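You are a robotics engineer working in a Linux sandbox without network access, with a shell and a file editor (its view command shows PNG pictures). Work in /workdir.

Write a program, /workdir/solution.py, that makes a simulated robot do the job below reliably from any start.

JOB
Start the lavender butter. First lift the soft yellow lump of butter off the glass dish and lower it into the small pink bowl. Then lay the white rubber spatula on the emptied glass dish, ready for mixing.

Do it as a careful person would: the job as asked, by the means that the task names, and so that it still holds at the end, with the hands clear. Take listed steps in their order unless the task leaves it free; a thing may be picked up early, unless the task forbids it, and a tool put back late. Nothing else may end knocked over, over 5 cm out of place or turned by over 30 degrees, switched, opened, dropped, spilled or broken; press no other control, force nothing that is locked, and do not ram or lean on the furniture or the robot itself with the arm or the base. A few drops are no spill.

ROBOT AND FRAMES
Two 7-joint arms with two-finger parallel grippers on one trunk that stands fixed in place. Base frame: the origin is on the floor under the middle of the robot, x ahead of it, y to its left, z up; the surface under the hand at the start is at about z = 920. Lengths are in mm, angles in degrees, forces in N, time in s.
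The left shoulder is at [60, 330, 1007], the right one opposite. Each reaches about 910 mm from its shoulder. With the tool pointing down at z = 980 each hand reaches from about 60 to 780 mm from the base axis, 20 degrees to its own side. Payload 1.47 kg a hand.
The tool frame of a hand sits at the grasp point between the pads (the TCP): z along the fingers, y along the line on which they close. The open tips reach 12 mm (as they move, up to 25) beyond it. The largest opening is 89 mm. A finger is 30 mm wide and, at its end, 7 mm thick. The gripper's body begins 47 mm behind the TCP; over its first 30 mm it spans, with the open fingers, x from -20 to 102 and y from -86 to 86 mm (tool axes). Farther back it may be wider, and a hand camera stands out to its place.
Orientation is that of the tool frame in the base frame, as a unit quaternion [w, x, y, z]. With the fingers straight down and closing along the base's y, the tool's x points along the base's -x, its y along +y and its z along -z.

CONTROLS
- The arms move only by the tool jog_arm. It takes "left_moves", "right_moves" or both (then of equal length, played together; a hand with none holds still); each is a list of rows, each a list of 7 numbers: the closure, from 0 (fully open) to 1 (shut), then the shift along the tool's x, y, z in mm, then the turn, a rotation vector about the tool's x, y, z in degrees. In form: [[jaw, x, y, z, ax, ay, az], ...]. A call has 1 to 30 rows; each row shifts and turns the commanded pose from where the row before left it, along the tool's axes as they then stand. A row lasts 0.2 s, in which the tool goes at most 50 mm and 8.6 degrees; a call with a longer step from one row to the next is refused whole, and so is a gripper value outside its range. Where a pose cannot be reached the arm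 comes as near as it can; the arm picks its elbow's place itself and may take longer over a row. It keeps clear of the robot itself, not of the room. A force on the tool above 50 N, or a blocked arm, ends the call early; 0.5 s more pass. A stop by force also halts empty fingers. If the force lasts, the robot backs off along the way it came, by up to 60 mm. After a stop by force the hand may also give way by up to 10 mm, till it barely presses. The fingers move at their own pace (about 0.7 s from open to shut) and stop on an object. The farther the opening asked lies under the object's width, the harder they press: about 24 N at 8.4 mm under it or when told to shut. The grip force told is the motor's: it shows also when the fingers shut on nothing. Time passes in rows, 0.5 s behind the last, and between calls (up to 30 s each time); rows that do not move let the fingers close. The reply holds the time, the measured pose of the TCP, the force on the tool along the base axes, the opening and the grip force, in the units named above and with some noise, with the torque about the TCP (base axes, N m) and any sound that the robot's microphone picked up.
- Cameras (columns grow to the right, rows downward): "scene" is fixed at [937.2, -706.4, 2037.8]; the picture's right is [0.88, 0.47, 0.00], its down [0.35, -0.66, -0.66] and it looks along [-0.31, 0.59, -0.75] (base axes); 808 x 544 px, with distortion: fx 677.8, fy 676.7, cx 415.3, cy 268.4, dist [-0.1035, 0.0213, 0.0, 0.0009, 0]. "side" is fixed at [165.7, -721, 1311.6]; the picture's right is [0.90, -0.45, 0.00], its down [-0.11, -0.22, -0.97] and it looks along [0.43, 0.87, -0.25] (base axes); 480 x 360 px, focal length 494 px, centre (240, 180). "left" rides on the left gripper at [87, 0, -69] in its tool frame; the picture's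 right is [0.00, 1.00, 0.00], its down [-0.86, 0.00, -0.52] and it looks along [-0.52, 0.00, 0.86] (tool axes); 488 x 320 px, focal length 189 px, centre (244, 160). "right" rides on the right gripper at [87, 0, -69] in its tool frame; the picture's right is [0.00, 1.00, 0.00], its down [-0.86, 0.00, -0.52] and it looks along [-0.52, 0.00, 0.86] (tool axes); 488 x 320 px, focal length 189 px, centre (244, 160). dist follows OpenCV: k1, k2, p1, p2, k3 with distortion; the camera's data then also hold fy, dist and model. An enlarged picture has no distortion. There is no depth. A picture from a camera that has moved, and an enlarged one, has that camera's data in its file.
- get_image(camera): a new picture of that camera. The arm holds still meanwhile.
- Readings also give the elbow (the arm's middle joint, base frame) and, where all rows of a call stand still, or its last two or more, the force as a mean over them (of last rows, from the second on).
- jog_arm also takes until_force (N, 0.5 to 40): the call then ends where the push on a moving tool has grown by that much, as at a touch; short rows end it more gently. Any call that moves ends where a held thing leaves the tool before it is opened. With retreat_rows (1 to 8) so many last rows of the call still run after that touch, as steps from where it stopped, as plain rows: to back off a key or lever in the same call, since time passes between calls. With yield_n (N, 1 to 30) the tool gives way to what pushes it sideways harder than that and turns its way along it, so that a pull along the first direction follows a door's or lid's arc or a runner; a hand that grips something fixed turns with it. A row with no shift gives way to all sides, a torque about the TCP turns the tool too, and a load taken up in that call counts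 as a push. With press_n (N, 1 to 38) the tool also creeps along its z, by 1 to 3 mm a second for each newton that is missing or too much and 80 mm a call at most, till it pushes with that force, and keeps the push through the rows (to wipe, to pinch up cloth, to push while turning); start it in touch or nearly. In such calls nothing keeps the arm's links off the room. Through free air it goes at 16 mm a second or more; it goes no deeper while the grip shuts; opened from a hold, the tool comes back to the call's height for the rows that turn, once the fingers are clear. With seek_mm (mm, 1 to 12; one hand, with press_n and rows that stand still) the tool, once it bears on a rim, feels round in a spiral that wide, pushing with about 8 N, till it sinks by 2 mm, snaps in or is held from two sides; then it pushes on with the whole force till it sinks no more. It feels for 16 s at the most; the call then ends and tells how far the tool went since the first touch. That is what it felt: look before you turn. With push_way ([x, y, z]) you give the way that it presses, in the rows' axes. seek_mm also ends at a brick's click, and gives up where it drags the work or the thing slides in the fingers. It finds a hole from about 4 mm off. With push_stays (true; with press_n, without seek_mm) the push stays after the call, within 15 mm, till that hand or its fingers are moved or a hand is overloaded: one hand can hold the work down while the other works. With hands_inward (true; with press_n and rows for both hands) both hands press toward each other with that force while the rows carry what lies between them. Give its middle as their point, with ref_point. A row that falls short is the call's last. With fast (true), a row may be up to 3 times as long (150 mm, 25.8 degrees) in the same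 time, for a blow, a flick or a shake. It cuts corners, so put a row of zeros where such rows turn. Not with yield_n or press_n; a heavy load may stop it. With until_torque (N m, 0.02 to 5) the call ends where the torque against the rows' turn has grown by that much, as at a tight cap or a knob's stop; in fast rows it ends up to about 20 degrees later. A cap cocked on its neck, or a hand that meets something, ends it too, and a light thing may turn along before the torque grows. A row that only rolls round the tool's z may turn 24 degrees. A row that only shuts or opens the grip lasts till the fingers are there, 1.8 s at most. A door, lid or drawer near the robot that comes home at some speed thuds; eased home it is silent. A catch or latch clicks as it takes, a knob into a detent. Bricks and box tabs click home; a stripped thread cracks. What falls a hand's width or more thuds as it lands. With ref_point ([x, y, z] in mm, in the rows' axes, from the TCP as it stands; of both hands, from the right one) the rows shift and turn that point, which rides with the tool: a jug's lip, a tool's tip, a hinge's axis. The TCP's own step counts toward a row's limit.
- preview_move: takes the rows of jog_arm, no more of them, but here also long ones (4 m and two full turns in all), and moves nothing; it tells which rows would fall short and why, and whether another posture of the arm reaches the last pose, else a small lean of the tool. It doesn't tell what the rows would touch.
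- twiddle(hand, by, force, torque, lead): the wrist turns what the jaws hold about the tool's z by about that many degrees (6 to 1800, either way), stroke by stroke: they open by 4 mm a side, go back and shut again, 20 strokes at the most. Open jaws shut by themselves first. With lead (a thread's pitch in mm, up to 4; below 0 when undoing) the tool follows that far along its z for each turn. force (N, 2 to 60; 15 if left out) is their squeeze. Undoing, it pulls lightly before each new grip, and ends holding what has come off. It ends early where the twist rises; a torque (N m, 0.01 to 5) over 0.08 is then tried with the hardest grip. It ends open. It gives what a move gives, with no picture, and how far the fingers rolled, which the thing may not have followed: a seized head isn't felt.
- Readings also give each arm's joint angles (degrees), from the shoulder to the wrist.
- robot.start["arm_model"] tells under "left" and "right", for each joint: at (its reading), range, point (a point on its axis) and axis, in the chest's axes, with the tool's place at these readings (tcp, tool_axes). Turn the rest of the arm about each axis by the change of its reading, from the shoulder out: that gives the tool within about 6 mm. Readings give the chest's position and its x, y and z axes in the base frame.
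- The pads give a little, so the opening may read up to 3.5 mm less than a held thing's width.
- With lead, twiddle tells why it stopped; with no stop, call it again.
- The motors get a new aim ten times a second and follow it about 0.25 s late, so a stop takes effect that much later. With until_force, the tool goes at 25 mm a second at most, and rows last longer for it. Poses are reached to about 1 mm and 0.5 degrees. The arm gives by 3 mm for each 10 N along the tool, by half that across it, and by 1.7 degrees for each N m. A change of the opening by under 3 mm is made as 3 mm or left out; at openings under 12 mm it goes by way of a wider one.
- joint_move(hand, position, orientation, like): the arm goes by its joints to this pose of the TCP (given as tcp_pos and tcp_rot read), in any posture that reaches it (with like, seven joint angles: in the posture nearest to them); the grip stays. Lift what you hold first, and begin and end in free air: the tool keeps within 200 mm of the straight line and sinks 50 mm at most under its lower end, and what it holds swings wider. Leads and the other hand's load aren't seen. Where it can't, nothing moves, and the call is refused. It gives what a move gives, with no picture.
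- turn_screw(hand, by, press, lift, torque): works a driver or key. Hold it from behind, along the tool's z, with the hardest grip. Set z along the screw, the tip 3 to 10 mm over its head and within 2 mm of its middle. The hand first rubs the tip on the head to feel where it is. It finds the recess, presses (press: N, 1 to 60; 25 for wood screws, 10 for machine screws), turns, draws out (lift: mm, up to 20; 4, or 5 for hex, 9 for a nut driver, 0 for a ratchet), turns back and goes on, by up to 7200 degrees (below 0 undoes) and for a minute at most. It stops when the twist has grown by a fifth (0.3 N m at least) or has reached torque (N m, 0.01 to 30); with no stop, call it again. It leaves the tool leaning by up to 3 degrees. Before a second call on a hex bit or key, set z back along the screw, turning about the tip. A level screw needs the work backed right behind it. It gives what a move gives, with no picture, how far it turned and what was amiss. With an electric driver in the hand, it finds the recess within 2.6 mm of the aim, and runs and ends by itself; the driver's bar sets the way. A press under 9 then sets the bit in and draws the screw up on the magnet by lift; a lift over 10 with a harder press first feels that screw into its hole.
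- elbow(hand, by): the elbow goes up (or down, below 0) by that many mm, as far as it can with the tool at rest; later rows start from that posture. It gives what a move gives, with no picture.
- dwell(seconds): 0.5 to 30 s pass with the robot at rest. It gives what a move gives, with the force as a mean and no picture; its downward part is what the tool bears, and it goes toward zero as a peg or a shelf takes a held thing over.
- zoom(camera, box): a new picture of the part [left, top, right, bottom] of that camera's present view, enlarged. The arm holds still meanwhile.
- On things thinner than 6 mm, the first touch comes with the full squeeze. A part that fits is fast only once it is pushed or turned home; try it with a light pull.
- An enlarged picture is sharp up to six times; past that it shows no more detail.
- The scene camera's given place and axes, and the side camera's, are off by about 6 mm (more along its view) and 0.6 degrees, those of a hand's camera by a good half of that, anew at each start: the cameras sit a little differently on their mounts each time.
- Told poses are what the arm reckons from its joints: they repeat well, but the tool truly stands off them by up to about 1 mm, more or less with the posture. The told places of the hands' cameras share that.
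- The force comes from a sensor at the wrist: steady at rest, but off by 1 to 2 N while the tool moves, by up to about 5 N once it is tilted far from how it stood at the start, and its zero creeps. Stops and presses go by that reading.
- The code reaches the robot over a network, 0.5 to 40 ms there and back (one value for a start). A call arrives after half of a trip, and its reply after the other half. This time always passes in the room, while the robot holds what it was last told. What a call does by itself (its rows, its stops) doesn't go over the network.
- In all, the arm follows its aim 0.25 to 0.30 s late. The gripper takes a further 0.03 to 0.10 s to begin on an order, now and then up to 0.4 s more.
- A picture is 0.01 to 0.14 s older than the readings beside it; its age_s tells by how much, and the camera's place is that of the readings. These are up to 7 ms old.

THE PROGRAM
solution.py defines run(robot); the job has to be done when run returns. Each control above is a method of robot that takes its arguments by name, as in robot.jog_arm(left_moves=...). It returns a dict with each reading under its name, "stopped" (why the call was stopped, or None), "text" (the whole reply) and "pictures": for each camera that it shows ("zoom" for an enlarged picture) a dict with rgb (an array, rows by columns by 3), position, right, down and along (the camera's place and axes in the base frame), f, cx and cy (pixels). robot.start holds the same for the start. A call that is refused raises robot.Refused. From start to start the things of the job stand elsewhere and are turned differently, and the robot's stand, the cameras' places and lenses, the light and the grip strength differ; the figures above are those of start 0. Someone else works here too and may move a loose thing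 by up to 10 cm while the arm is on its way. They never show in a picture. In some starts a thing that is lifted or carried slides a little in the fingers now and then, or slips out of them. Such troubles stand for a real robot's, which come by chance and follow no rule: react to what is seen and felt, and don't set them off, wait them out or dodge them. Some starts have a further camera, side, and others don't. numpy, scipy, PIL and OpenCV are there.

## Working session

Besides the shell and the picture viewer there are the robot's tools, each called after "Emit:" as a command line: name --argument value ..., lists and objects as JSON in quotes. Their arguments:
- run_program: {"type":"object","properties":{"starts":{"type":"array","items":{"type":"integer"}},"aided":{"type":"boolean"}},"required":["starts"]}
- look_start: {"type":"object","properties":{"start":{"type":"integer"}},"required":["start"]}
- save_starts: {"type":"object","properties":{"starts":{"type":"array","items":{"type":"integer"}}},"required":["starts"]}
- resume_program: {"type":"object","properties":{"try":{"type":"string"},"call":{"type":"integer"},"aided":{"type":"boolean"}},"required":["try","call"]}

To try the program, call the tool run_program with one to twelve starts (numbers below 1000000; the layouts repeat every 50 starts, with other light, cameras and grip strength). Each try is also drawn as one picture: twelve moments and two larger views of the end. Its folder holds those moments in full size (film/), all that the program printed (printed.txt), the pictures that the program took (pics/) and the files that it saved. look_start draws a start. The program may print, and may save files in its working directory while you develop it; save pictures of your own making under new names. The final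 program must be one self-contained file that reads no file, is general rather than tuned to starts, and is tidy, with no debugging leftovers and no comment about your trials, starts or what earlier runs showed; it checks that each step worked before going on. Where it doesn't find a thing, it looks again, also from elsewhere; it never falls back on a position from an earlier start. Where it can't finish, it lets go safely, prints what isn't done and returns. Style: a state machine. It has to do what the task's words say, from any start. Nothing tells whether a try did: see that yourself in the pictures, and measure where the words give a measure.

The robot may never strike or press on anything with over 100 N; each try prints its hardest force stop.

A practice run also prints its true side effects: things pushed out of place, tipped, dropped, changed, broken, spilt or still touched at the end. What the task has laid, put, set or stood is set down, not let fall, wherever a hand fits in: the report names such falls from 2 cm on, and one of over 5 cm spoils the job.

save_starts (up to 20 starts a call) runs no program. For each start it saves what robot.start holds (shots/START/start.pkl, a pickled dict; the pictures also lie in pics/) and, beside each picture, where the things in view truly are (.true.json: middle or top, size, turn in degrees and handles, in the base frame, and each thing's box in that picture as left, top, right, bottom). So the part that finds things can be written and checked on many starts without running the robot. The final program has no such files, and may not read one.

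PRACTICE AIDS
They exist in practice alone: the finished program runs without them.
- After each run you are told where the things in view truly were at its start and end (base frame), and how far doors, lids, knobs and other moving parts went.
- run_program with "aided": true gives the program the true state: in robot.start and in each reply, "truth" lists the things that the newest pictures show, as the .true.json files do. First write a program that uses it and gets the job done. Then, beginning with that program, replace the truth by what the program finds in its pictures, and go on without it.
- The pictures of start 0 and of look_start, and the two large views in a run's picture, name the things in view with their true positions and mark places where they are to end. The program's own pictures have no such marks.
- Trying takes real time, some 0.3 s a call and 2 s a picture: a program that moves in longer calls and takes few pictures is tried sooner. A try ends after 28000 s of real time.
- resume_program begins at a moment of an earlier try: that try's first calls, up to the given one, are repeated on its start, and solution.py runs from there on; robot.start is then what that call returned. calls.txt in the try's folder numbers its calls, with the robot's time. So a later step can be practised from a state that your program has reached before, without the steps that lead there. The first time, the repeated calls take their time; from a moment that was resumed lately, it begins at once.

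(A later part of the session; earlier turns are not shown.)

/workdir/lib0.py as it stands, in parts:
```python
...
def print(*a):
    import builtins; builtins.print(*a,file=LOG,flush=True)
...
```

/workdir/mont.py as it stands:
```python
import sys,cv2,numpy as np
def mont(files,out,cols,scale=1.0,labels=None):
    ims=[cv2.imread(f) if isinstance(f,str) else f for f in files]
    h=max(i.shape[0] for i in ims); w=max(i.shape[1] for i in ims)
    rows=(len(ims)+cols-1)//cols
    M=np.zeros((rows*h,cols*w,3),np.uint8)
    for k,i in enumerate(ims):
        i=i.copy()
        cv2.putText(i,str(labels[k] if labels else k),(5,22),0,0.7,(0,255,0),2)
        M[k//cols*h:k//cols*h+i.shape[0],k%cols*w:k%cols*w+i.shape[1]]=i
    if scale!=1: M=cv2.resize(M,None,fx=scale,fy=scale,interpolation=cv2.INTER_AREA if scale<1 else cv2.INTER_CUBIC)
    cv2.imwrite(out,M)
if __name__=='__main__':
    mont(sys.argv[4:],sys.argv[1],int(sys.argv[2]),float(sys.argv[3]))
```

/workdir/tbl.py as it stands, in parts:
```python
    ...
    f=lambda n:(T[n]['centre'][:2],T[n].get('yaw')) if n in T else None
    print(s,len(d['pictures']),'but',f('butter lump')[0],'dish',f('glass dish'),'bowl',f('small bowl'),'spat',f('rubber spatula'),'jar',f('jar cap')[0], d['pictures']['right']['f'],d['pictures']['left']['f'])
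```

```bash
cd /workdir; for s in 0 13 7 12; do echo == $s; cat $(find runs/006_start$s -name log.txt) | sed "s/'name': 'rubber spatula', //; s/'size': \[220.0, 42.0, 9.0\], //" | cut -c1-200; done; python3 mont.py v/a.png 6 0.65 $(for s in 0 13 7; do ls runs/006_start$s/pics/*zoom*.png | sed -n '2,7p'; done) $(ls runs/006_start12/pics/*zoom*.png)
```

```text
== 0
mv r [ 300. -400. 1280.] 180 0 err [-1.4  0.4 -0.6] 0.16 F [0.3, 0.1, -0.2] w 88.8 0.0  q [-40 -29  12  88   7 120 154] t 11.6
stretch 632.165928434903
mv l [ 773.9    9.9 1040.2] 1 47 err [-0.2 -0.8 -1. ] 0.15 F [0.1, 0.4, -1.4] w 35.7 0.0  q [ 66  54 -62  72  36  34  14] t 17.6
hover {'centre': [835.0, 11.0, 928.0], 'yaw': 1.0, 'tilt': 1, 'foot_top_z': [922.0, 934.0]}
mv l [847.   11.2 964. ] 1 47 err [-0.1  0.7  1. ] 0.15 F [0.0, 0.4, -0.7] w 35.7 0.1  q [ 47  69 -55  46  37  36  19] t 19.8
mv l [847.   11.2 944. ] 1 47 err [-0.1 -0.   7.2] 0.15 F [0.3, 0.9, 0.4] w 36.0 0.2 stopped in row 8 (left hand): the force on the tool changed by as much q [ 47  70 -54  47  37  34  19] t 21.9
touch [-0.08021131 -0.00911537 -0.78678409]
mv l [846.9  11.2 952.7] 1 47 err [ 0.3  0.4 -0.4] 0.48 F [0.0, 0.6, -0.5] w 35.7 0.1  q [ 46  70 -54  46  37  35  19] t 22.7
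around {'centre': [835.0, 11.0, 928.0], 'yaw': 1.0, 'tilt': 1, 'foot_top_z': [922.0, 934.0]}
grip 1 w 9.9 ff 24.1 F [0.0, 0.7, -0.8] None t 23.9
gripped {'centre': [835.0, 12.0, 928.0], 'yaw': 1.0, 'tilt': 1, 'foot_top_z': [922.0, 934.0]}
mv l [846.9  11.2 972.7] 1 47 err [ 0.1 -0.5 -0.5] 0.22 F [0.0, 0.5, -1.0] w 9.9 24.1  q [ 46  69 -55  45  36  37  20] t 25.4
[-0.02, 0.56, -1.02] [-0.06, -0.1, -0.07]
lifted {'centre': [834.0, 11.0, 947.0], 'yaw': 1.0, 'tilt': 1, 'foot_top_z': [940.0, 954.0]}
mv l [ 825.    10.8 1043.2] 1 47 err [-1.3 -0.1  0.5] 0.06 F [0.0, 0.5, -0.8] w 9.9 24.1  q [ 50  61 -56  50  33  41  18] t 29.1
mv l [ 484.5  -76.  1029. ] 256 47 err [ 0.4  0.9 -0.7] 0.41 F [-0.7, -1.4, -0.6] w 9.9 24.1  q [  42   11  -14  104   56   64 -101] t 34.1
over {'centre': [489.0, -63.0, 1003.0], 'yaw': -104.0, 'tilt': 1, 'foot_top_z': [997.0, 1010.0]}
mv l [484.5 -76.  989. ] 256 47 err [ 0.5 -0.3  2.6] 0.22 F [-1.6, -1.2, 4.0] w 9.9 24.0  q [  45   14  -17  106   59   62 -106] t 35.1
mv l [484.5 -76.  954. ] 256 47 err [ 0.2 -1.2 36.4] 0.21 F [-1.1, -1.6, 0.4] w 9.9 24.1 stopped in row 2 (left hand): the force on the tool changed by as much q [  45   14  -16  106   59   62 -106] t
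touch [ 0.18794744 -1.24294973 11.44578535]
down {'centre': [488.0, -64.0, 965.0], 'yaw': -104.0, 'tilt': 1, 'foot_top_z': [959.0, 972.0]}
grip 0.596 w 36.0 ff 0.1 F [-1.0, -1.1, -0.4] None t 37.6
open {'centre': [491.0, -69.0, 962.0], 'yaw': -103.0, 'tilt': 33, 'foot_top_z': [946.0, 978.0]}
mv l [ 484.5  -75.8 1090.6] 256 47 err [ 0.7 -0.3 -0.4] 0.21 F [-0.7, -1.4, -0.6] w 36.0 0.0  q [ 43  10 -16  97  52  70 -94] t 39.6
up {'centre': [490.0, -69.0, 961.0], 'yaw': -103.0, 'tilt': 34, 'foot_top_z': [945.0, 978.0]}
== 13
mv r [ 300. -400. 1280.] 180 0 err [ 0.9  0.5 -0.1] 0.43 F [-0.1, -0.2, -0.2] w 89.0 0.1  q [-52 -29  18  87  10 121 149] t 11.6
stretch 594.2953618006853
mv l [ 685.2   59.5 1066.5] 21 20 err [ 0.7 -0.2  0.3] 0.12 F [-0.5, -0.5, 0.3] w 35.8 0.0  q [ 42  35 -23  60  -1  73  46] t 18.1
hover {'centre': [796.0, 102.0, 928.0], 'yaw': 21.0, 'tilt': 1, 'foot_top_z': [922.0, 934.0]}
mv l [717.2  71.7 964.6] 21 20 err [ 0.  -0.   0.6] 0.14 F [-0.6, -0.5, 1.1] w 35.8 0.1  q [ 39  40 -22  69   0  59  45] t 19.9
mv l [717.2  71.7 944.6] 21 20 err [-0.3 -0.   7.5] 0.14 F [-0.9, -0.4, 1.2] w 35.8 0.0 stopped in row 6 (left hand): the force on the tool changed by as much q [ 39  40 -22  70   0  57  45] t 21.8
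touch [-0.27003353 -0.04001099 -0.4764866 ]
mv l [716.9  71.7 953.6] 21 20 err [ 0.   0.1 -0.7] 0.14 F [-0.9, -0.6, 0.4] w 35.8 0.0  q [ 40  40 -22  70   0  57  45] t 22.5
around {'centre': [796.0, 102.0, 928.0], 'yaw': 21.0, 'tilt': 1, 'foot_top_z': [922.0, 934.0]}
grip 1 w 13.1 ff 27.9 F [-0.8, -0.8, 0.3] None t 23.8
gripped {'centre': [796.0, 102.0, 928.0], 'yaw': 21.0, 'tilt': 2, 'foot_top_z': [922.0, 934.0]}
mv l [716.9  71.7 973.6] 21 20 err [ 0.5 -0.3 -0.2] 0.58 F [-0.5, -0.8, -0.1] w 13.1 28.1  q [ 39  40 -22  67  -1  61  46] t 25.4
[-0.42, -0.7, 0.08] [0.06, 0.03, 0.04]
lifted {'centre': [797.0, 102.0, 948.0], 'yaw': 21.0, 'tilt': 1, 'foot_top_z': [943.0, 954.0]}
mv l [ 707.3   68.  1051.8] 21 20 err [-0.1 -0.   0.1] 0.43 F [-0.6, -0.7, 0.0] w 13.1 27.6  q [ 38  39 -21  56  -1  73  44] t 29.2
mv l [ 507.8   17.6 1029.5] 256 20 err [ 0.1 -0.   1.1] 0.71 F [0.6, 0.2, -0.6] w 13.1 27.7  q [ 26   8   1  99  21  68 -84] t 34.7
over {'centre': [487.0, -65.0, 1006.0], 'yaw': -104.0, 'tilt': 1, 'foot_top_z': [999.0, 1012.0]}
mv l [507.8  17.6 989.5] 256 20 err [0.2 0.2 0.5] 0.24 F [0.3, 0.6, 0.7] w 13.1 27.5  q [ 26  10   2 104  22  63 -86] t 36.0
mv l [507.8  17.6 954.5] 256 20 err [ 0.3  0.9 23.2] 0.13 F [0.7, 1.0, 0.5] w 13.1 28.0 stopped in row 8 (left hand): the force on the tool changed by as much q [ 26  10   2 105  22  61 -86] t 38.1
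touch [ 0.25725308  0.8827462  -1.83161073]
down {'centre': [488.0, -63.0, 965.0], 'yaw': -104.0, 'tilt': 9, 'foot_top_z': [944.0, 986.0]}
grip 0.596 w 35.8 ff 0.1 F [0.8, 0.5, -0.6] None t 39.1
open {'centre': [488.0, -62.0, 965.0], 'yaw': -104.0, 'tilt': 10, 'foot_top_z': [943.0, 988.0]}
mv l [ 507.8   18.1 1077.3] 256 20 err [-0.2  0.6 -0.3] 0.47 F [0.5, 0.1, -0.6] w 35.8 0.1  q [ 25   8   2  92  20  76 -82] t 41.2
up {'centre': [488.0, -62.0, 965.0], 'yaw': -104.0, 'tilt': 10, 'foot_top_z': [943.0, 988.0]}
== 7
mv l [ 300.  400. 1280.] 180 0 err [ 0.7 -0.5 -0.2] 0.49 F [-0.1, -0.2, 0.3] w 89.0 0.1  q [-50 -29  17  87  10 121 149] t 11.5
stretch 614.8121846701812
mv r [ 686.1 -117.8 1069. ] 117 0 err [-19.1  -2.9   6. ] 3.53 F [0.5, -0.5, -0.6] w 35.8 0.1  q [  24   52  -26   21   22  108 -106] t 14.2
hover {'centre': [677.0, -100.0, 928.0], 'yaw': -63.0, 'tilt': 1, 'foot_top_z': [922.0, 934.0]}
mv r [ 686.1 -117.8  961. ] 117 0 err [0.1 0.5 1.4] 0.34 F [-0.2, -0.4, 0.3] w 35.8 0.1  q [  30   43  -20   57   14   81 -104] t 16.0
mv r [ 686.1 -117.8  941. ] 117 0 err [0.1 0.3 7.6] 0.34 F [-0.4, -0.3, 0.6] w 36.5 0.0 stopped in row 8 (right hand): the force on the tool changed by as muc q [  30   43  -20   61   14   78 -104] t 
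touch [ 0.12019001  0.32013048 -0.35090834]
mv r [ 686.2 -117.5  950.1] 117 0 err [-0.2 -0.1 -0.4] 0.32 F [0.3, -0.2, 0.1] w 35.8 0.1  q [  30   43  -20   60   14   79 -104] t 18.9
around {'centre': [677.0, -100.0, 928.0], 'yaw': -63.0, 'tilt': 1, 'foot_top_z': [922.0, 934.0]}
grip 1 w 10.2 ff 27.9 F [0.7, -0.4, 0.7] None t 20.1
gripped {'centre': [677.0, -100.0, 928.0], 'yaw': -63.0, 'tilt': 2, 'foot_top_z': [922.0, 934.0]}
mv r [ 686.2 -117.5  970.1] 117 0 err [-0.5  0.4 -1. ] 0.49 F [0.2, -0.3, -0.4] w 10.2 28.0  q [  29   44  -19   56   14   83 -104] t 21.5
[0.11, -0.26, -0.33] [0.04, 0.03, 0.0]
lifted {'centre': [676.0, -99.0, 947.0], 'yaw': -63.0, 'tilt': 2, 'foot_top_z': [942.0, 953.0]}
mv r [ 686.2 -117.5 1050.1] 117 0 err [-2.7  0.1  0.2] 0.62 F [-0.1, -0.4, -0.2] w 10.2 27.9  q [  25   53  -24   26   20  103 -103] t 26.3
mv r [ 504.5  -97.  1025.9] 93 0 err [2.3 0.3 0.9] 0.42 F [0.1, -0.4, -0.2] w 10.2 28.1  q [ 57   6 -31 101   3  74 -68] t 29.0
over {'centre': [505.0, -77.0, 1005.0], 'yaw': -87.0, 'tilt': 2, 'foot_top_z': [999.0, 1011.0]}
mv r [504.5 -97.  985.9] 93 0 err [ 1.1 -0.5  3. ] 0.48 F [1.4, -0.1, 4.1] w 10.2 27.6  q [ 57   6 -31 107   3  67 -68] t 30.2
mv r [504.5 -97.  950.9] 93 0 err [ 1.  -0.4 37.7] 0.35 F [0.9, -0.2, 1.2] w 10.2 27.6 stopped in row 2 (right hand): the force on the tool changed by as muc q [ 57   6 -31 107   3  68 -68] t 31.2
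touch [ 0.97664044 -0.41370465 12.69684756]
down {'centre': [504.0, -77.0, 966.0], 'yaw': -87.0, 'tilt': 2, 'foot_top_z': [960.0, 972.0]}
grip 0.596 w 35.8 ff 0.1 F [0.2, -0.6, -0.1] None t 32.6
open {'centre': [505.0, -77.0, 965.0], 'yaw': -88.0, 'tilt': 21, 'foot_top_z': [946.0, 985.0]}
mv r [ 505.   -97.4 1088.1] 93 0 err [-0.2  0.5  0.1] 0.41 F [0.2, -0.6, -0.3] w 35.8 0.0  q [ 55   5 -29  92   2  84 -68] t 34.7
up {'centre': [505.0, -77.0, 965.0], 'yaw': -88.0, 'tilt': 21, 'foot_top_z': [946.0, 985.0]}
== 12
mv l [ 300.  400. 1280.] 180 0 err [0.1 0.2 1.4] 0.16 F [-0.1, -0.3, -0.1] w 88.8 0.0  q [-23 -27   3  87   2 120 161] t 11.6
stretch 625.1165672200686
mv r [ 840.3 -147.9 1047.3] 6 50 err [-0.6  0.   1.1] 0.16 F [-0.3, 0.1, 0.8] w 70.1 0.0  q [ 41  44 -39  74  36  22 -12] t 17.4
hover {'centre': [867.0, -120.0, 928.0], 'yaw': -84.0, 'tilt': 1, 'foot_top_z': [922.0, 934.0]}
mv r [ 900.  -141.7  959.3] 6 50 err [-0.4  0.4 -2.3] 0.33 F [0.1, 0.3, 0.1] w 70.1 0.2  q [ 30  63 -33  51  37  23  -8] t 19.4
mv r [ 900.  -141.7  939.3] 6 50 err [0.6 0.2 8.1] 0.39 F [-0.2, 0.3, 0.8] w 70.1 0.5 stopped in row 6 (right hand): the force on the tool changed by as muc q [ 30  64 -33  52  37  21  -7] t 21.1
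touch [0.6277057  0.17217921 0.06501822]
mv r [ 900.6 -141.5  949.4] 6 50 err [0.  0.3 0.1] 0.3 F [-0.2, 0.5, 0.0] w 70.1 0.0  q [ 29  64 -33  51  37  22  -8] t 21.9
behind {'centre': [867.0, -120.0, 928.0], 'yaw': -84.0, 'tilt': 1, 'foot_top_z': [922.0, 934.0]}
mv r [ 821.  -149.9  949.4] 6 50 err [-0.4  0.8  0.5] 0.39 F [1.1, 1.2, 2.1] w 70.1 0.1  q [ 38  44 -29  85  40   6 -18] t 24.3
half {'centre': [810.0, -121.0, 928.0], 'yaw': -94.0, 'tilt': 1, 'foot_top_z': [922.0, 934.0]}
mv r [ 701.7 -162.4  949.4] 6 50 err [ 0.8 -0.5  0.4] 0.33 F [1.1, 0.6, 2.3] w 70.1 0.4  q [ 46  24 -26 117  42  -8 -23] t 27.4
raked {'centre': [692.0, -127.0, 928.0], 'yaw': -95.0, 'tilt': 3, 'foot_top_z': [921.0, 935.0]}
mv r [ 706.7 -161.9 1049.4] 6 50 err [ 0.   1.  -0.8] 0.53 F [0.5, 0.7, 0.3] w 70.1 0.1  q [ 73  22 -59 112  36   9 -16] t 28.6
up {'centre': [692.0, -127.0, 928.0], 'yaw': -95.0, 'tilt': 1, 'foot_top_z': [922.0, 934.0]}
```

View /workdir/v/a.png

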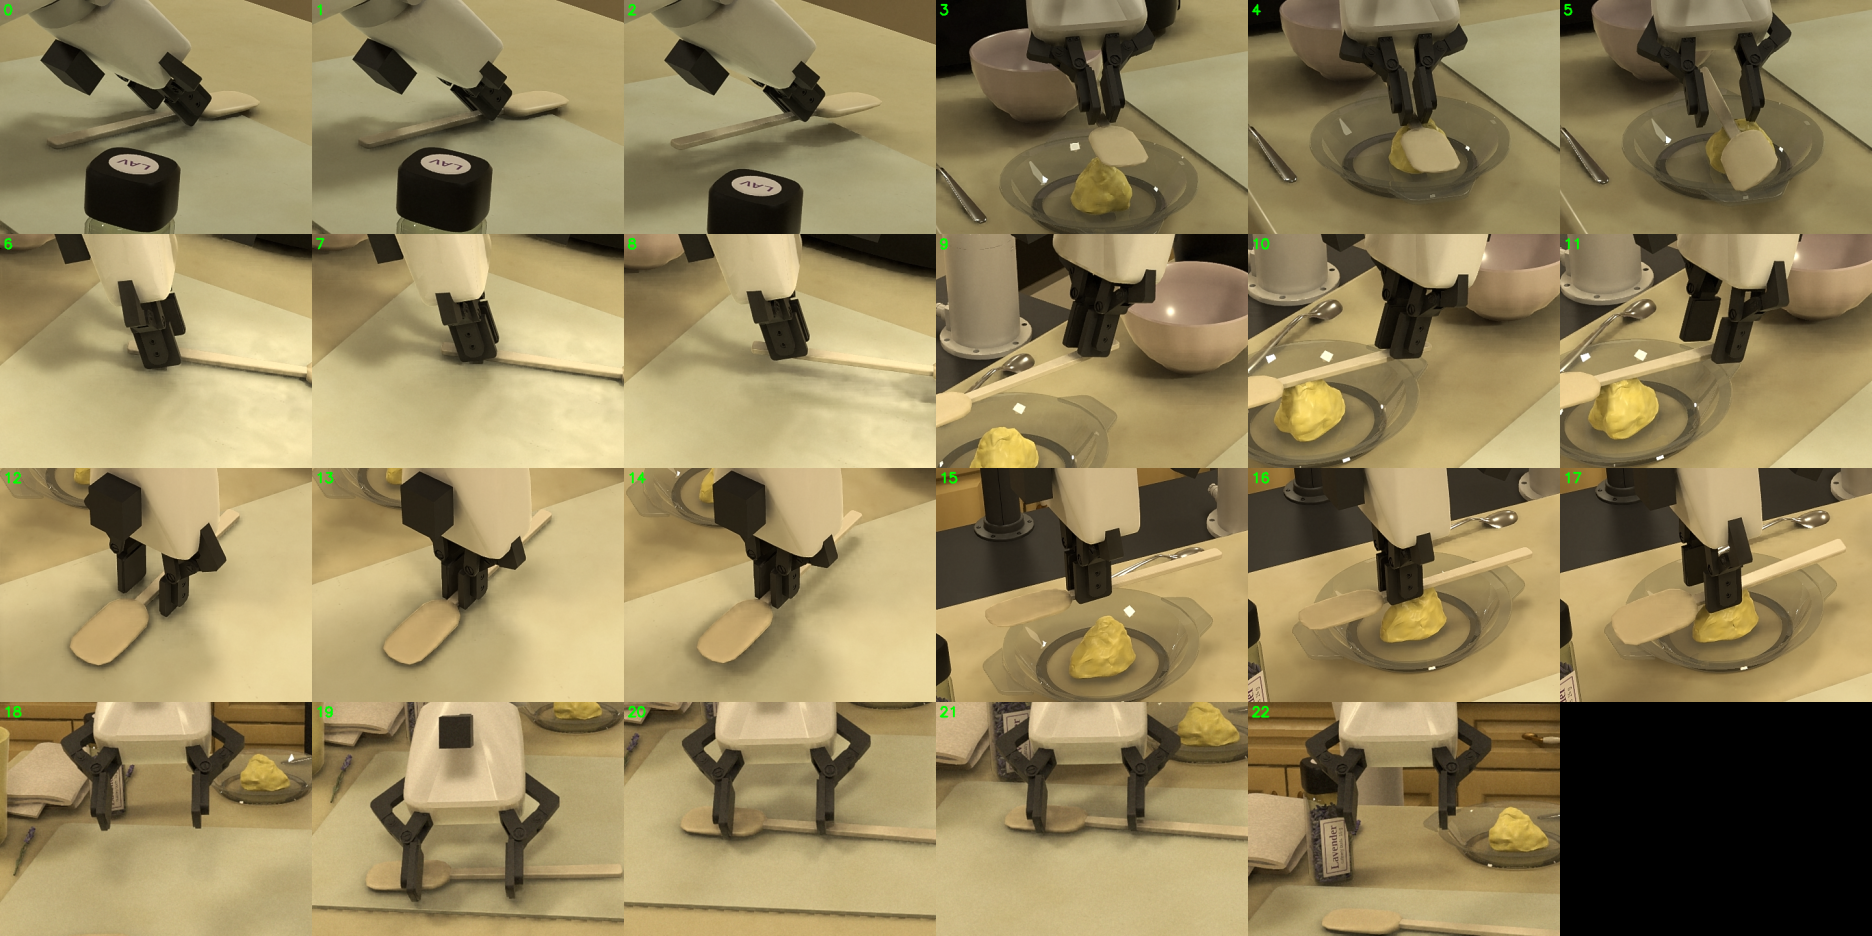

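```bash
cd /workdir; ls runs/006_start0/film | head -20; python3 mont.py v/a.png 2 0.8 $(ls runs/006_start0/film/* | sed -n '4p;5p') $(ls runs/006_start12/film/* | sed -n '6p;10p')
```

```text
00_0s.png
01_7s.png
02_7s.png
03_18s.png
04_23s.png
05_23s.png
06_29s.png
07_29s.png
08_34s.png
09_40s.png
10_40s.png
11_40s.png
```

View /workdir/v/a.png

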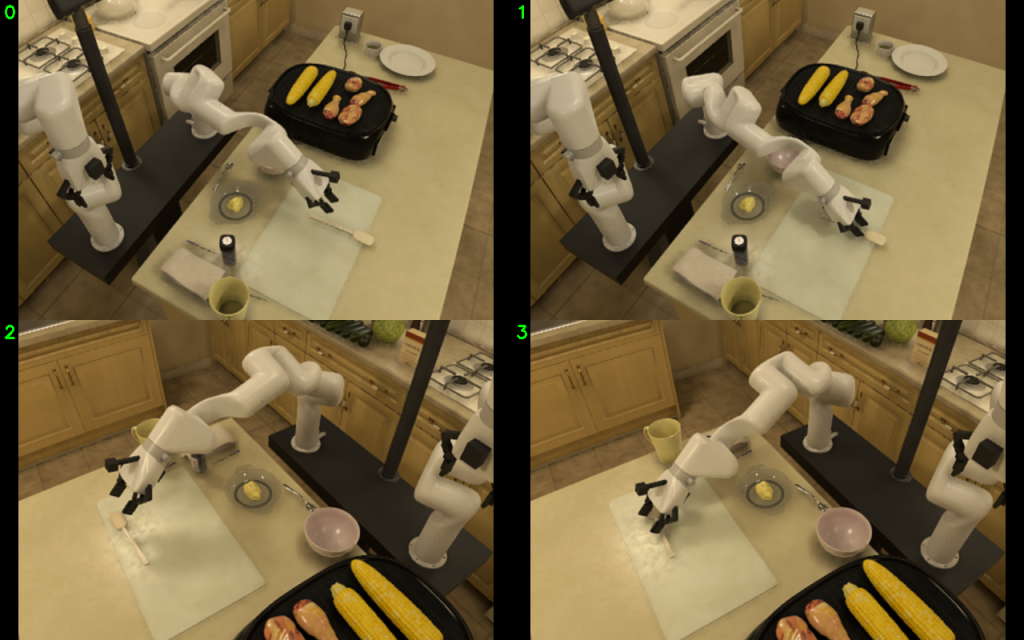

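Emit:
save_starts --starts '[50,51,52,53,54,55,56,57,58,59,60,61,62,63,64,65,66,67,68,69]'

```text
shots/50: start.pkl, pics/000_scene.true.json, pics/000_right.true.json, pics/000_left.true.json, pics/000_side.true.json
shots/51: start.pkl, pics/000_scene.true.json, pics/000_right.true.json, pics/000_left.true.json, pics/000_side.true.json
shots/52: start.pkl, pics/000_scene.true.json, pics/000_right.true.json, pics/000_left.true.json, pics/000_side.true.json
shots/53: start.pkl, pics/000_scene.true.json, pics/000_right.true.json, pics/000_left.true.json, pics/000_side.true.json
shots/54: start.pkl, pics/000_scene.true.json, pics/000_right.true.json, pics/000_left.true.json, pics/000_side.true.json
shots/55: start.pkl, pics/000_scene.true.json, pics/000_right.true.json, pics/000_left.true.json, pics/000_side.true.json
shots/56: start.pkl, pics/000_scene.true.json, pics/000_right.true.json, pics/000_left.true.json, pics/000_side.true.json
shots/57: start.pkl, pics/000_scene.true.json, pics/000_right.true.json, pics/000_left.true.json, pics/000_side.true.json
shots/58: start.pkl, pics/000_scene.true.json, pics/000_right.true.json, pics/000_left.true.json, pics/000_side.true.json
shots/59: start.pkl, pics/000_scene.true.json, pics/000_right.true.json, pics/000_left.true.json, pics/000_side.true.json
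shots/60: start.pkl, pics/000_scene.true.json, pics/000_right.true.json, pics/000_left.true.json, pics/000_side.true.json
shots/61: start.pkl, pics/000_scene.true.json, pics/000_right.true.json, pics/000_left.true.json, pics/000_side.true.json
shots/62: start.pkl, pics/000_scene.true.json, pics/000_right.true.json, pics/000_left.true.json, pics/000_side.true.json
shots/63: start.pkl, pics/000_scene.true.json, pics/000_right.true.json, pics/000_left.true.json, pics/000_side.true.json
shots/64: start.pkl, pics/000_scene.true.json, pics/000_right.true.json, pics/000_left.true.json, pics/000_side.true.json
shots/65: start.pkl, pics/000_scene.true.json, pics/000_right.true.json, pics/000_left.true.json, pics/000_side.true.json
shots/66: start.pkl, pics/000_scene.true.json, pics/000_right.true.json, pics/000_left.true.json, pics/000_side.true.json
shots/67: start.pkl, pics/000_scene.true.json, pics/000_right.true.json, pics/000_left.true.json, pics/000_side.true.json
shots/68: start.pkl, pics/000_scene.true.json, pics/000_right.true.json, pics/000_left.true.json, pics/000_side.true.json
shots/69: start.pkl, pics/000_scene.true.json, pics/000_right.true.json, pics/000_left.true.json, pics/000_side.true.json
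```

```bash
cd /workdir; cat > o1.py <<'E'
import pickle,numpy as np,cv2,os
from mont import mont
def project(c,P):
    P=P-c['position']; z=P@c['along']; x=P@c['right']/z; y=P@c['down']/z
    if c.get('dist') is not None:
        k1,k2,p1,p2,k3=c['dist']; r2=x*x+y*y; d=1+k1*r2+k2*r2**2+k3*r2**3
        x,y=x*d+2*p1*x*y+p2*(r2+2*x*x),y*d+p1*(r2+2*y*y)+2*p2*x*y
    return c['cx']+c['f']*x,c['cy']+c.get('fy',c['f'])*y
def ortho(c,z,st=2.5):
    X,Y=np.meshgrid(np.arange(280,1020,st),np.arange(-500,520,st),indexing='ij')
    u,v=project(c,np.stack([X,Y,0*X+z],-1))
    return cv2.remap(c['rgb'],u.astype('f4'),v.astype('f4'),cv2.INTER_LINEAR)
rows=[]
for s in sorted(int(x) for x in os.listdir('shots')):
    d=pickle.load(open(f'shots/{s}/start.pkl','rb'))
    o=[]
    for n,c in d['pictures'].items():
        im=ortho(c,925); m=im[150:230,150:250].reshape(-1,3); o.append(f'{n} {np.median(m,0).astype(int)}')
    print(s,*o) if s%3==0 else None
ims=[]
for s in (5,9,14):
    d=pickle.load(open(f'shots/{s}/start.pkl','rb'))
    for n in ('scene','right'):
        im=ortho(d['pictures'][n],930); L=np.log(cv2.GaussianBlur(im.astype('f4'),(0,0),1)+8)
        g=lambda f,k: cv2.cvtColor(np.clip(128+(f-np.median(f[100:250,150:300]))*k,0,255).astype('u1'),cv2.COLOR_GRAY2BGR)
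        ims+=[im[...,::-1].copy(),g(L[...,0]-L[...,1],900),g(L[...,1]-L[...,2],350),g(L[...,0]+L[...,2]-2*L[...,1],400)]
mont(ims,'v/a.png',4,0.9)
E
python3 o1.py
```

```text
0 scene [198 184 139] right [205 185 140] left [199 188 145] side [175 168 128]
3 scene [229 212 156] right [217 200 147] left [233 209 152] side [222 201 146]
6 scene [222 207 153] right [215 202 153] left [255 241 174] side [221 213 160]
9 scene [211 197 143] right [255 255 207] left [255 241 173] side [234 216 154]
12 scene [189 173 127] right [201 181 133] left [189 174 127] side [207 189 137]
15 scene [219 209 158] right [254 246 188] left [238 216 160] side [227 205 151]
18 scene [209 198 152] right [234 232 188] left [196 188 147] side [205 196 153]
21 scene [169 163 123] right [184 176 132] left [188 176 126] side [171 166 121]
24 scene [177 169 131] right [187 177 137] left [225 203 150] side [181 175 134]
27 scene [211 191 136] right [220 194 141] left [192 176 128] side [166 148 103]
51 scene [181 163 114] right [195 174 124] left [171 162 115] side [170 157 109]
54 scene [212 198 144] right [185 168 124] left [182 164 118] side [195 171 120]
57 scene [243 227 167] right [226 200 141] left [197 178 127] side [204 178 121]
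60 scene [200 179 129] right [190 175 131] left [197 170 123] side [206 184 132]
63 scene [197 187 143] right [254 244 193] left [230 215 161] side [209 192 149]
66 scene [103  90  64] right [223 194 137] left [163 140  97] side [180 166 121]
69 scene [219 194 140] right [222 203 150] left [198 176 126] side [230 208 150]
```

View /workdir/v/a.png

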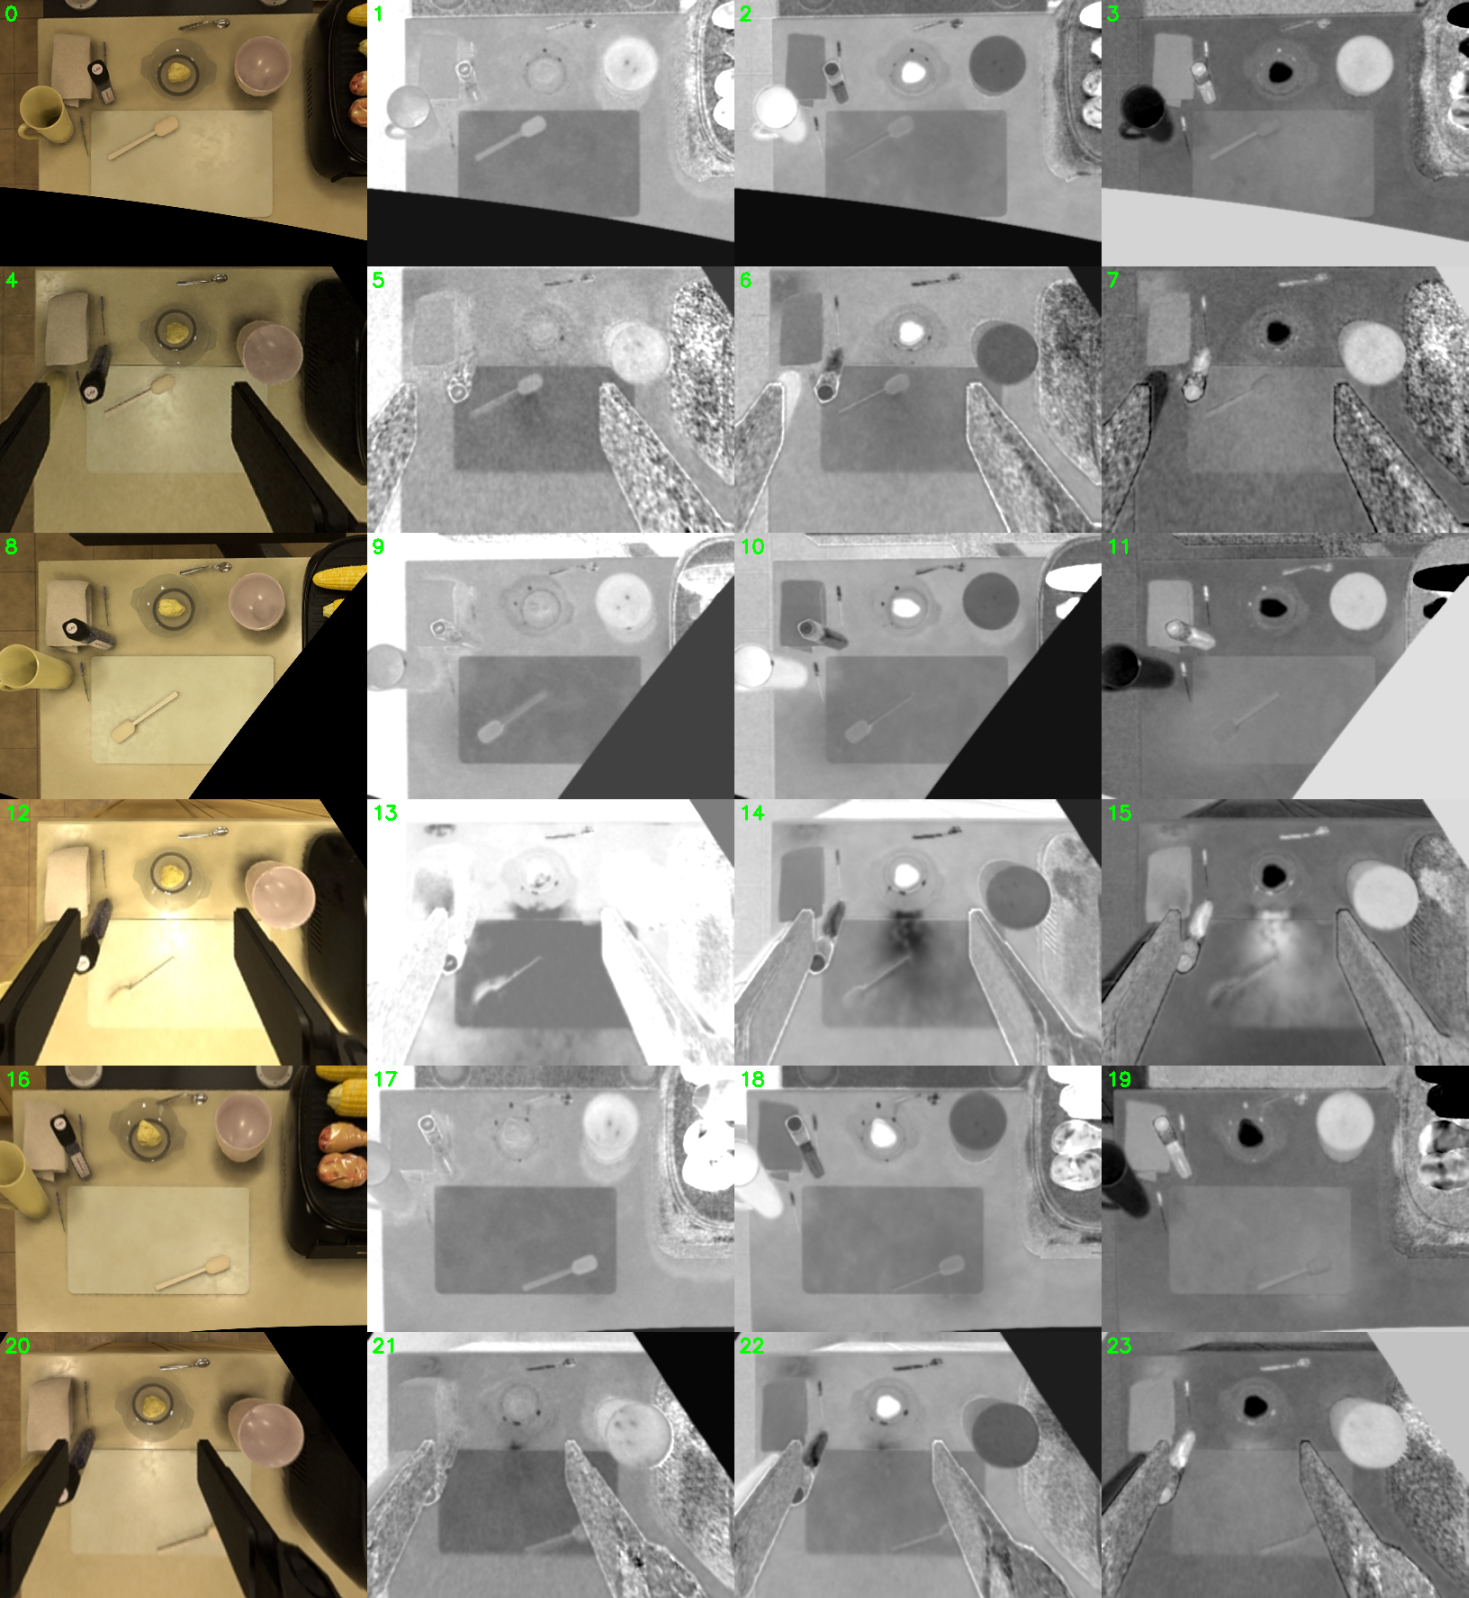

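```bash
cd /workdir; cat > dev.py <<'E'
import json,cv2,numpy as np,pickle,glob,os
from mont import mont
def load(f):
    c=json.load(open(f[:-4]+'.json'))
    for k in('position','right','down','along'): c[k]=np.array(c[k])
    c['rgb']=cv2.imread(f)[...,::-1].copy(); return c
def project(c,P):
    P=P-c['position']; z=P@c['along']; x=P@c['right']/z; y=P@c['down']/z
    if c.get('dist') is not None:
        k1,k2,p1,p2,k3=c['dist']; r2=x*x+y*y; d=1+k1*r2+k2*r2**2+k3*r2**3
        x,y=x*d+2*p1*x*y+p2*(r2+2*x*x),y*d+p1*(r2+2*y*y)+2*p2*x*y
    return c['cx']+c['f']*x,c['cy']+c.get('fy',c['f'])*y
def patch(c,p,yaw,hx,hy,st=0.25,grid=10):
    a=np.radians(yaw); u=np.array([np.cos(a),np.sin(a),0]); v=np.array([np.sin(a),-np.cos(a),0])
    S,T=np.meshgrid(np.arange(-hx,hx,st),np.arange(-hy,hy,st))
    x,y=project(c,np.array(p,float)+S[...,None]*u+T[...,None]*v)
    im=cv2.remap(c['rgb'],x.astype('f4'),y.astype('f4'),cv2.INTER_LINEAR)[...,::-1].copy()
    if grid:
        for s in range(-(hx//grid)*grid,hx,grid):
            for t in range(-(hy//grid)*grid,hy,grid): cv2.circle(im,(int((s+hx)/st),int((t+hy)/st)),2 if s%50==0 and t%50==0 else 1,(255,0,0),-1)
    return im
def truths(s):
    T={}
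    for f in glob.glob(f'shots/{s}/pics/*.true.json'):
        for t in json.load(open(f))['things']: T.setdefault(t['name'],t)
    return T
E
python3 - <<'E'
from dev import *
d='runs/003_start7/pics/'
a=patch(load(d+'032_zoom.png'),[677,-100,931],-63,130,40,0.2)
b=patch(load(d+'010_zoom.png'),[504,-87,922],-87,130,100,0.4)
c=patch(load(d+'010_zoom.png'),[504,-87,951],-87,130,100,0.4)
cv2.imwrite('v/a.png',np.vstack([a,np.hstack([b,c])]))
E
```

```text
(no output)
```

View /workdir/v/a.png

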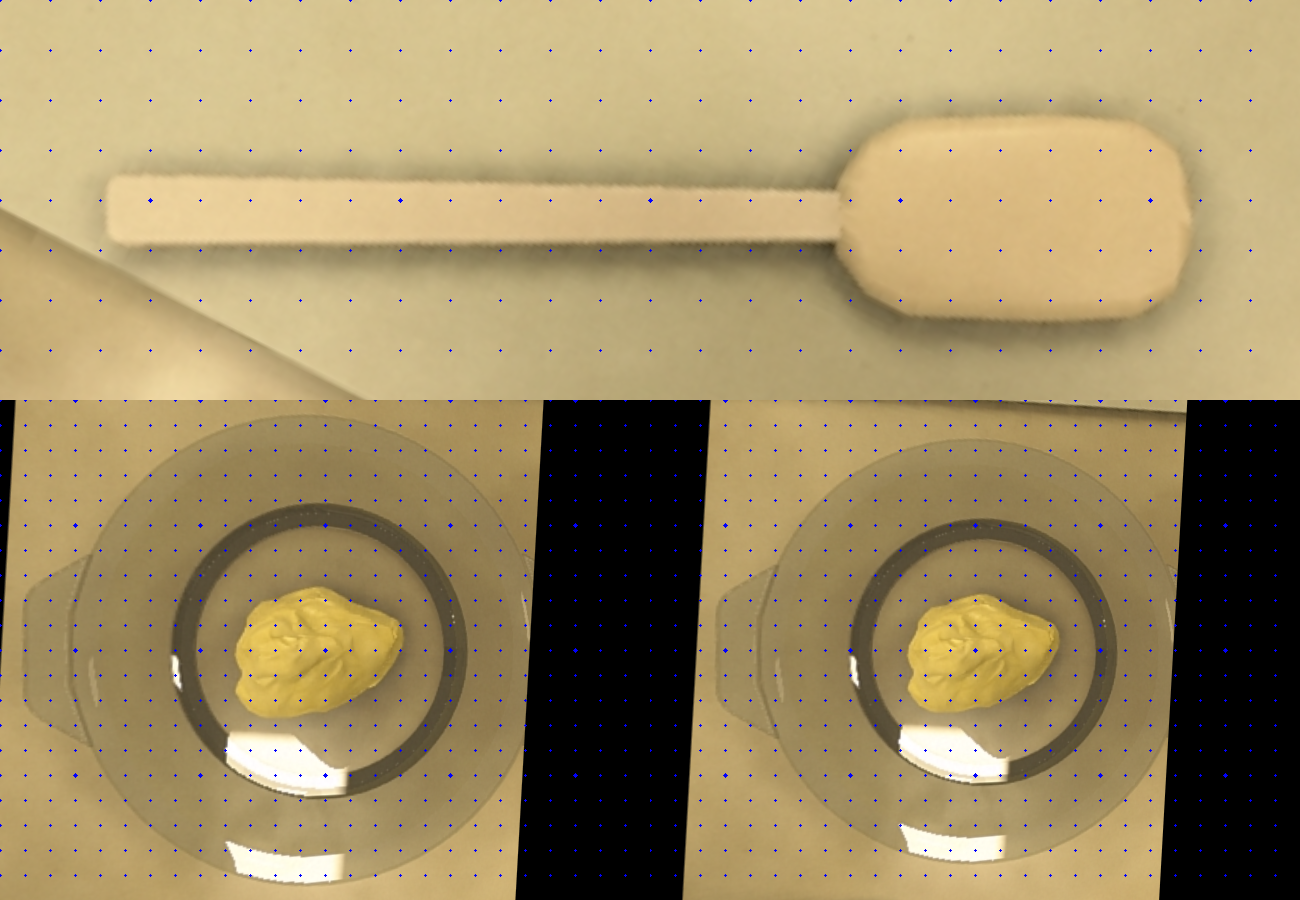

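```bash
cd /workdir; cat > p_head.py <<'E'
"""Start the lavender butter: the butter goes into the pink bowl, then the spatula onto the glass dish.

Lengths are in mm, angles in degrees, forces in N; places are in the base frame.
"""
import itertools
from dataclasses import dataclass, replace

import cv2
import numpy as np
from scipy import ndimage
from scipy.spatial import cKDTree
from scipy.spatial.transform import Rotation

UP = np.array([0.0, 0.0, 1.0])

# The things. Heights are nominal: every grip and every setting down finds its own by touch.
COUNTER = 920.0
BOARD = COUNTER + 4
DISH_FLOOR, DISH_RIM, DISH_RADIUS, DISH_RING = COUNTER + 6, COUNTER + 31, 85.0, (50.0, 59.0)
BOWL_FLOOR, BOWL_RIM, BOWL_RADIUS = COUNTER + 7, COUNTER + 74, 71.5
SPATULA_SIDE = [(-110, 0), (-110, 7), (38, 5.3), (43, 14), (52, 20), (74, 21), (97, 20), (106, 13), (110, 0)]
WORK_MIDDLE, WORK_HALF = np.array([650.0, 0.0]), 400.0


def wrap(angle):
    return (angle + 180.0) % 360.0 - 180.0


def heading(yaw):
    return np.array([np.cos(np.radians(yaw)), np.sin(np.radians(yaw)), 0.0])


def bearing(way):
    return float(np.degrees(np.arctan2(way[1], way[0])))


def at(place, z):
    return np.array([place[0], place[1], z], float)


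def apart(a, b):
    """Distance in plan."""
    return float(np.hypot(a[0] - b[0], a[1] - b[1]))

E
cat > p_vision.py <<'E'

# ---------------------------------------------------------------------------------------------- seeing

@dataclass
class Sighting:
    place: np.ndarray
    yaw: float = 0.0      # of the long axis; for the spatula, from the handle to the blade
    width: float = 0.0
    score: float = 0.0


def project(picture, points):
    """Column and row of points in a picture; far outside it for points that it cannot show."""
    rays = points - picture["position"]
    depth = rays @ picture["along"]
    x, y = (rays @ picture[axis] / np.maximum(depth, 1.0) for axis in ("right", "down"))
    r2 = x * x + y * y
    hidden = depth < 1.0
    if picture.get("dist") is not None:
        k1, k2, p1, p2, k3 = picture["dist"]
        gain = 1 + r2 * (k1 + r2 * (k2 + r2 * k3))
        x, y = (x * gain + 2 * p1 * x * y + p2 * (r2 + 2 * x * x),
                y * gain + 2 * p2 * x * y + p1 * (r2 + 2 * y * y))
        hidden = hidden | (r2 > 1.5)
    column = picture["cx"] + picture["f"] * x
    row = picture["cy"] + picture.get("fy", picture["f"]) * y
    return np.where(hidden, -1e4, column), np.where(hidden, -1e4, row)


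def blur(image, sigma):
    return cv2.GaussianBlur(image, (0, 0), sigma)


def correlate(image, kernel):
    return cv2.filter2D(image.astype(np.float32), -1, kernel.astype(np.float32), borderType=cv2.BORDER_CONSTANT)


class TopView:
    """A square of the level plane at height z as a picture shows it; rows run along x, columns along y."""

    def __init__(self, picture, middle, half, z, step):
        self.step, self.z = step, z
        ticks = step * np.arange(-round(half / step), round(half / step) + 1)
        self.x, self.y = np.meshgrid(middle[0] + ticks, middle[1] + ticks, indexing="ij")
        column, row = project(picture, np.stack([self.x, self.y, np.full_like(self.x, z)], -1))
        rgb = picture["rgb"].astype(np.float32)
        self.seen = (column > 1) & (column < rgb.shape[1] - 2) & (row > 1) & (row < rgb.shape[0] - 2)
        pixels_per_step = step * picture["f"] / np.linalg.norm(at(middle, z) - picture["position"])
        rgb = cv2.remap(blur(rgb, max(0.6, 0.45 * pixels_per_step)), column.astype(np.float32),
                        row.astype(np.float32), cv2.INTER_LINEAR, borderMode=cv2.BORDER_REPLICATE)
        red, green, blue = np.moveaxis(np.log(rgb + 8), -1, 0)
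        self.light = (red + green + blue) / 3
        self.red, self.yellow, self.pink = red - green, green - blue, red + blue - 2 * green
        level = np.percentile(self.light[self.seen], 75) if self.seen.any() else 0.0
        self.black = self.seen & (self.light < level - 1.15)
        margin = int(np.ceil(2 + 2.5 / pixels_per_step))
        self.valid = self.seen & ~ndimage.binary_dilation(self.black, iterations=margin)

    def usable(self):
        return self.valid.sum() * self.step ** 2 > 3000

    def above_usual(self, channel):
        return channel - np.median(channel[self.valid])

    def slope(self, channel, least_noise):
        """The gradient as complex numbers (x + iy), in units of its own noise."""
        dx, dy = np.gradient(blur(channel, 0.8))
        slope = (dx + 1j * dy) * self.valid
        return slope / max(np.median(np.abs(slope[self.valid])), least_noise)

    def blobs(self, mask):
        """The connected parts of a mask, each as its cells' places in plan."""
        labels, count = ndimage.label(ndimage.binary_opening(mask & self.valid))
        for label in range(1, count + 1):
            cells = ndimage.binary_fill_holes(labels == label)
            yield np.stack([self.x[cells], self.y[cells]], -1)

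    def match(self, field, points, directions, least_seen):
        """For every cell, how well a field of directions agrees with an outline that is centred there."""
        reach = int(np.abs(points).max() / self.step) + 2
        kernel = np.zeros((2 * reach + 1,) * 2, complex)
        weight = np.zeros(kernel.shape)
        cells = tuple(np.round(part / self.step).astype(int) + reach for part in (points.real, points.imag))
        np.add.at(kernel, cells, directions / len(points))
        np.add.at(weight, cells, 1 / len(points))
        agreement = correlate(field.real, kernel.real) + correlate(field.imag, kernel.imag)
        return agreement / np.maximum(correlate(self.valid, weight), least_seen)

    def best(self, scores, yaw=0.0):
        cell = np.unravel_index(np.argmax(scores), scores.shape)
        return Sighting(np.array([self.x[cell], self.y[cell], self.z]), yaw, score=float(scores[cell]))


def soften(slope, knee):
    """Weak and strong edges count alike once they stand clear of the noise."""
    return slope / np.hypot(np.abs(slope), knee)


def circle(count=240):
    return np.exp(2j * np.pi * np.arange(count) / count)


def spatula_outline():
    """Points round the spatula, a millimetre apart, and their inward normals."""
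    corners = [complex(*corner) for corner in SPATULA_SIDE]
    corners += [corner.conjugate() for corner in corners[-2::-1]]
    points, normals = [], []
    for a, b in zip(corners, corners[1:]):
        count = round(abs(b - a))
        points += list(a + (b - a) * (np.arange(count) + 0.5) / count)
        normals += [-1j * (b - a) / abs(b - a)] * count
    return np.array(points), np.array(normals)


def find_butter(picture, near, within, z=COUNTER + 20):
    """The lump is a deep yellow patch of its own size; its yaw lies across its least width."""
    view = TopView(picture, near, within + 70, z, 1.0 if within < 150 else 2.0)
    if not view.usable():
        return None
    yellow = view.above_usual(blur(view.yellow, 1.0))
    found = []
    for cells in view.blobs(yellow > 0.2):
        area = len(cells) * view.step ** 2
        if not 700 < area < 5000 or apart(cells.mean(0), near) > within:
            continue
        yaws = np.arange(0.0, 180.0, 3.0)
        across = cells @ np.array([heading(yaw + 90)[:2] for yaw in yaws]).T
        widths = np.ptp(across, axis=0)
        narrow = np.argmin(ndimage.gaussian_filter1d(widths, 3, mode="wrap"))
        if widths.max() < 105 and widths.min() > 20:
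            offset = (across[:, narrow].max() + across[:, narrow].min()) / 2 - across[:, narrow].mean()
            place = at(cells.mean(0), z) + offset * heading(yaws[narrow] + 90)
            found.append(Sighting(place, yaws[narrow], widths[narrow], area))
    return min(found, key=lambda lump: apart(lump.place, near), default=None)


def find_bowl(picture, near, within):
    """The bowl is a pink disc with a round rim."""
    view = TopView(picture, near, within + 100, BOWL_RIM, 1.5 if within < 150 else 2.5)
    if not view.usable():
        return None
    rim = view.match(soften(view.slope(view.pink, 0.002), 4), BOWL_RADIUS * circle(), -circle(), 0.6)
    ticks = np.arange(-round(60 / view.step), round(60 / view.step) + 1) * view.step
    disc = np.hypot(*np.meshgrid(ticks, ticks)) < 60
    pink = view.valid & (view.pink > np.percentile(view.pink[view.valid], 30) + 0.17)
    filled = correlate(pink, disc) / np.maximum(correlate(view.valid, disc), 0.6 * disc.sum())
    bowl = view.best(rim * (filled > 0.45) * (np.hypot(view.x - near[0], view.y - near[1]) < within))
    return bowl if bowl.score > 0.4 else None


def find_dish(picture, near, within):
    """The glass shows little of itself but the dark ring of its foot."""
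    view = TopView(picture, near, within + 80, COUNTER + 2, 1.5 if within < 150 else 2.5)
    if not view.usable():
        return None
    field = soften(view.slope(view.light, 0.004), 5)
    inner = view.match(field, DISH_RING[0] * circle(), -circle(), 0.6)
    outer = view.match(field, DISH_RING[1] * circle(), circle(), 0.6)
    dish = view.best(np.minimum(inner, outer) * (np.hypot(view.x - near[0], view.y - near[1]) < within))
    return dish if dish.score > 0.4 else None


def find_spatula(picture, near, within, z=BOARD + 5, yaws=np.arange(0.0, 360.0, 3.0)):
    """The spatula is known by its outline: all yaws are tried coarsely, then those round the best finely."""
    points, normals = spatula_outline()

    def search(middle, radius, step, angles):
        view = TopView(picture, middle, radius + 125, z, step)
        if not view.usable():
            return Sighting(at(middle, z))
        field = soften(view.slope(view.light, 0.002) + 0.5 * view.slope(view.red, 0.0007), 4)
        allowed = np.hypot(view.x - middle[0], view.y - middle[1]) < radius
        turns = np.exp(1j * np.radians(angles))
        return max((view.best(view.match(field, points * turn, normals * turn, 0.7) * allowed, angle)
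                    for angle, turn in zip(angles, turns)), key=lambda sighting: sighting.score)

    rough = search(near, within, 2.5, yaws)
    spatula = search(rough.place, 12, 1.0, rough.yaw + np.arange(-3, 3.1, 0.75))
    spatula.score = max(spatula.score, rough.score)
    return spatula if spatula.score > 0.4 else None

E
cat > ev1.py <<'E'
import sys,time,re
from dev import truths,pickle,os
src=open('p_head.py').read()+open('p_vision.py').read()
src=re.sub(r'score > 0\.\d+ else None','score > 0.0 else None',src)
exec(src)
from multiprocessing import Pool
cv2.setNumThreads(1)
F={'butter lump':find_butter,'small bowl':find_bowl,'glass dish':find_dish,'rubber spatula':find_spatula}
names=[n for n in F if any(a in n for a in sys.argv[1:])]
def one(s):
    d=pickle.load(open(f'shots/{s}/start.pkl','rb')); T=truths(s); out=[]
    for n in names:
        for cn,c in d['pictures'].items():
            r=F[n](c,WORK_MIDDLE,WORK_HALF); t=T[n]
            out.append((n,cn,s,apart(r.place,t['centre']) if r else -1,r.score if r else 0,wrap(r.yaw-t.get('yaw',0)) if r else 0))
    return out
t0=time.time()
R=sum(Pool(2).map(one,sorted(int(x) for x in os.listdir('shots'))),[])
for n in names:
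    for cn in('scene','side','left','right'):
        r=[x for x in R if x[0]==n and x[1]==cn]
        ok=lambda x: 0<=x[3]<45 and (n!='rubber spatula' or abs(x[5])<10)
        g=[x for x in r if ok(x)]; b=[x for x in r if not ok(x)]
        print(n,cn,'good',len(g),'err med/max %.1f %.1f'%(np.median([x[3] for x in g]),max(x[3] for x in g)),'scores',np.round(sorted(x[4] for x in g)[:5],2),'med %.2f'%np.median([x[4] for x in g]),'bad',[(x[2],round(x[3]),round(x[4],2)) for x in sorted(b,key=lambda x:-x[4])[:6]])
print(time.time()-t0)
E
python3 ev1.py butter bowl dish spat
```

```text
Still running in the background as job /tmp/bash_jobs.1000/8b4c61ab62c2 (pid 1915).
```

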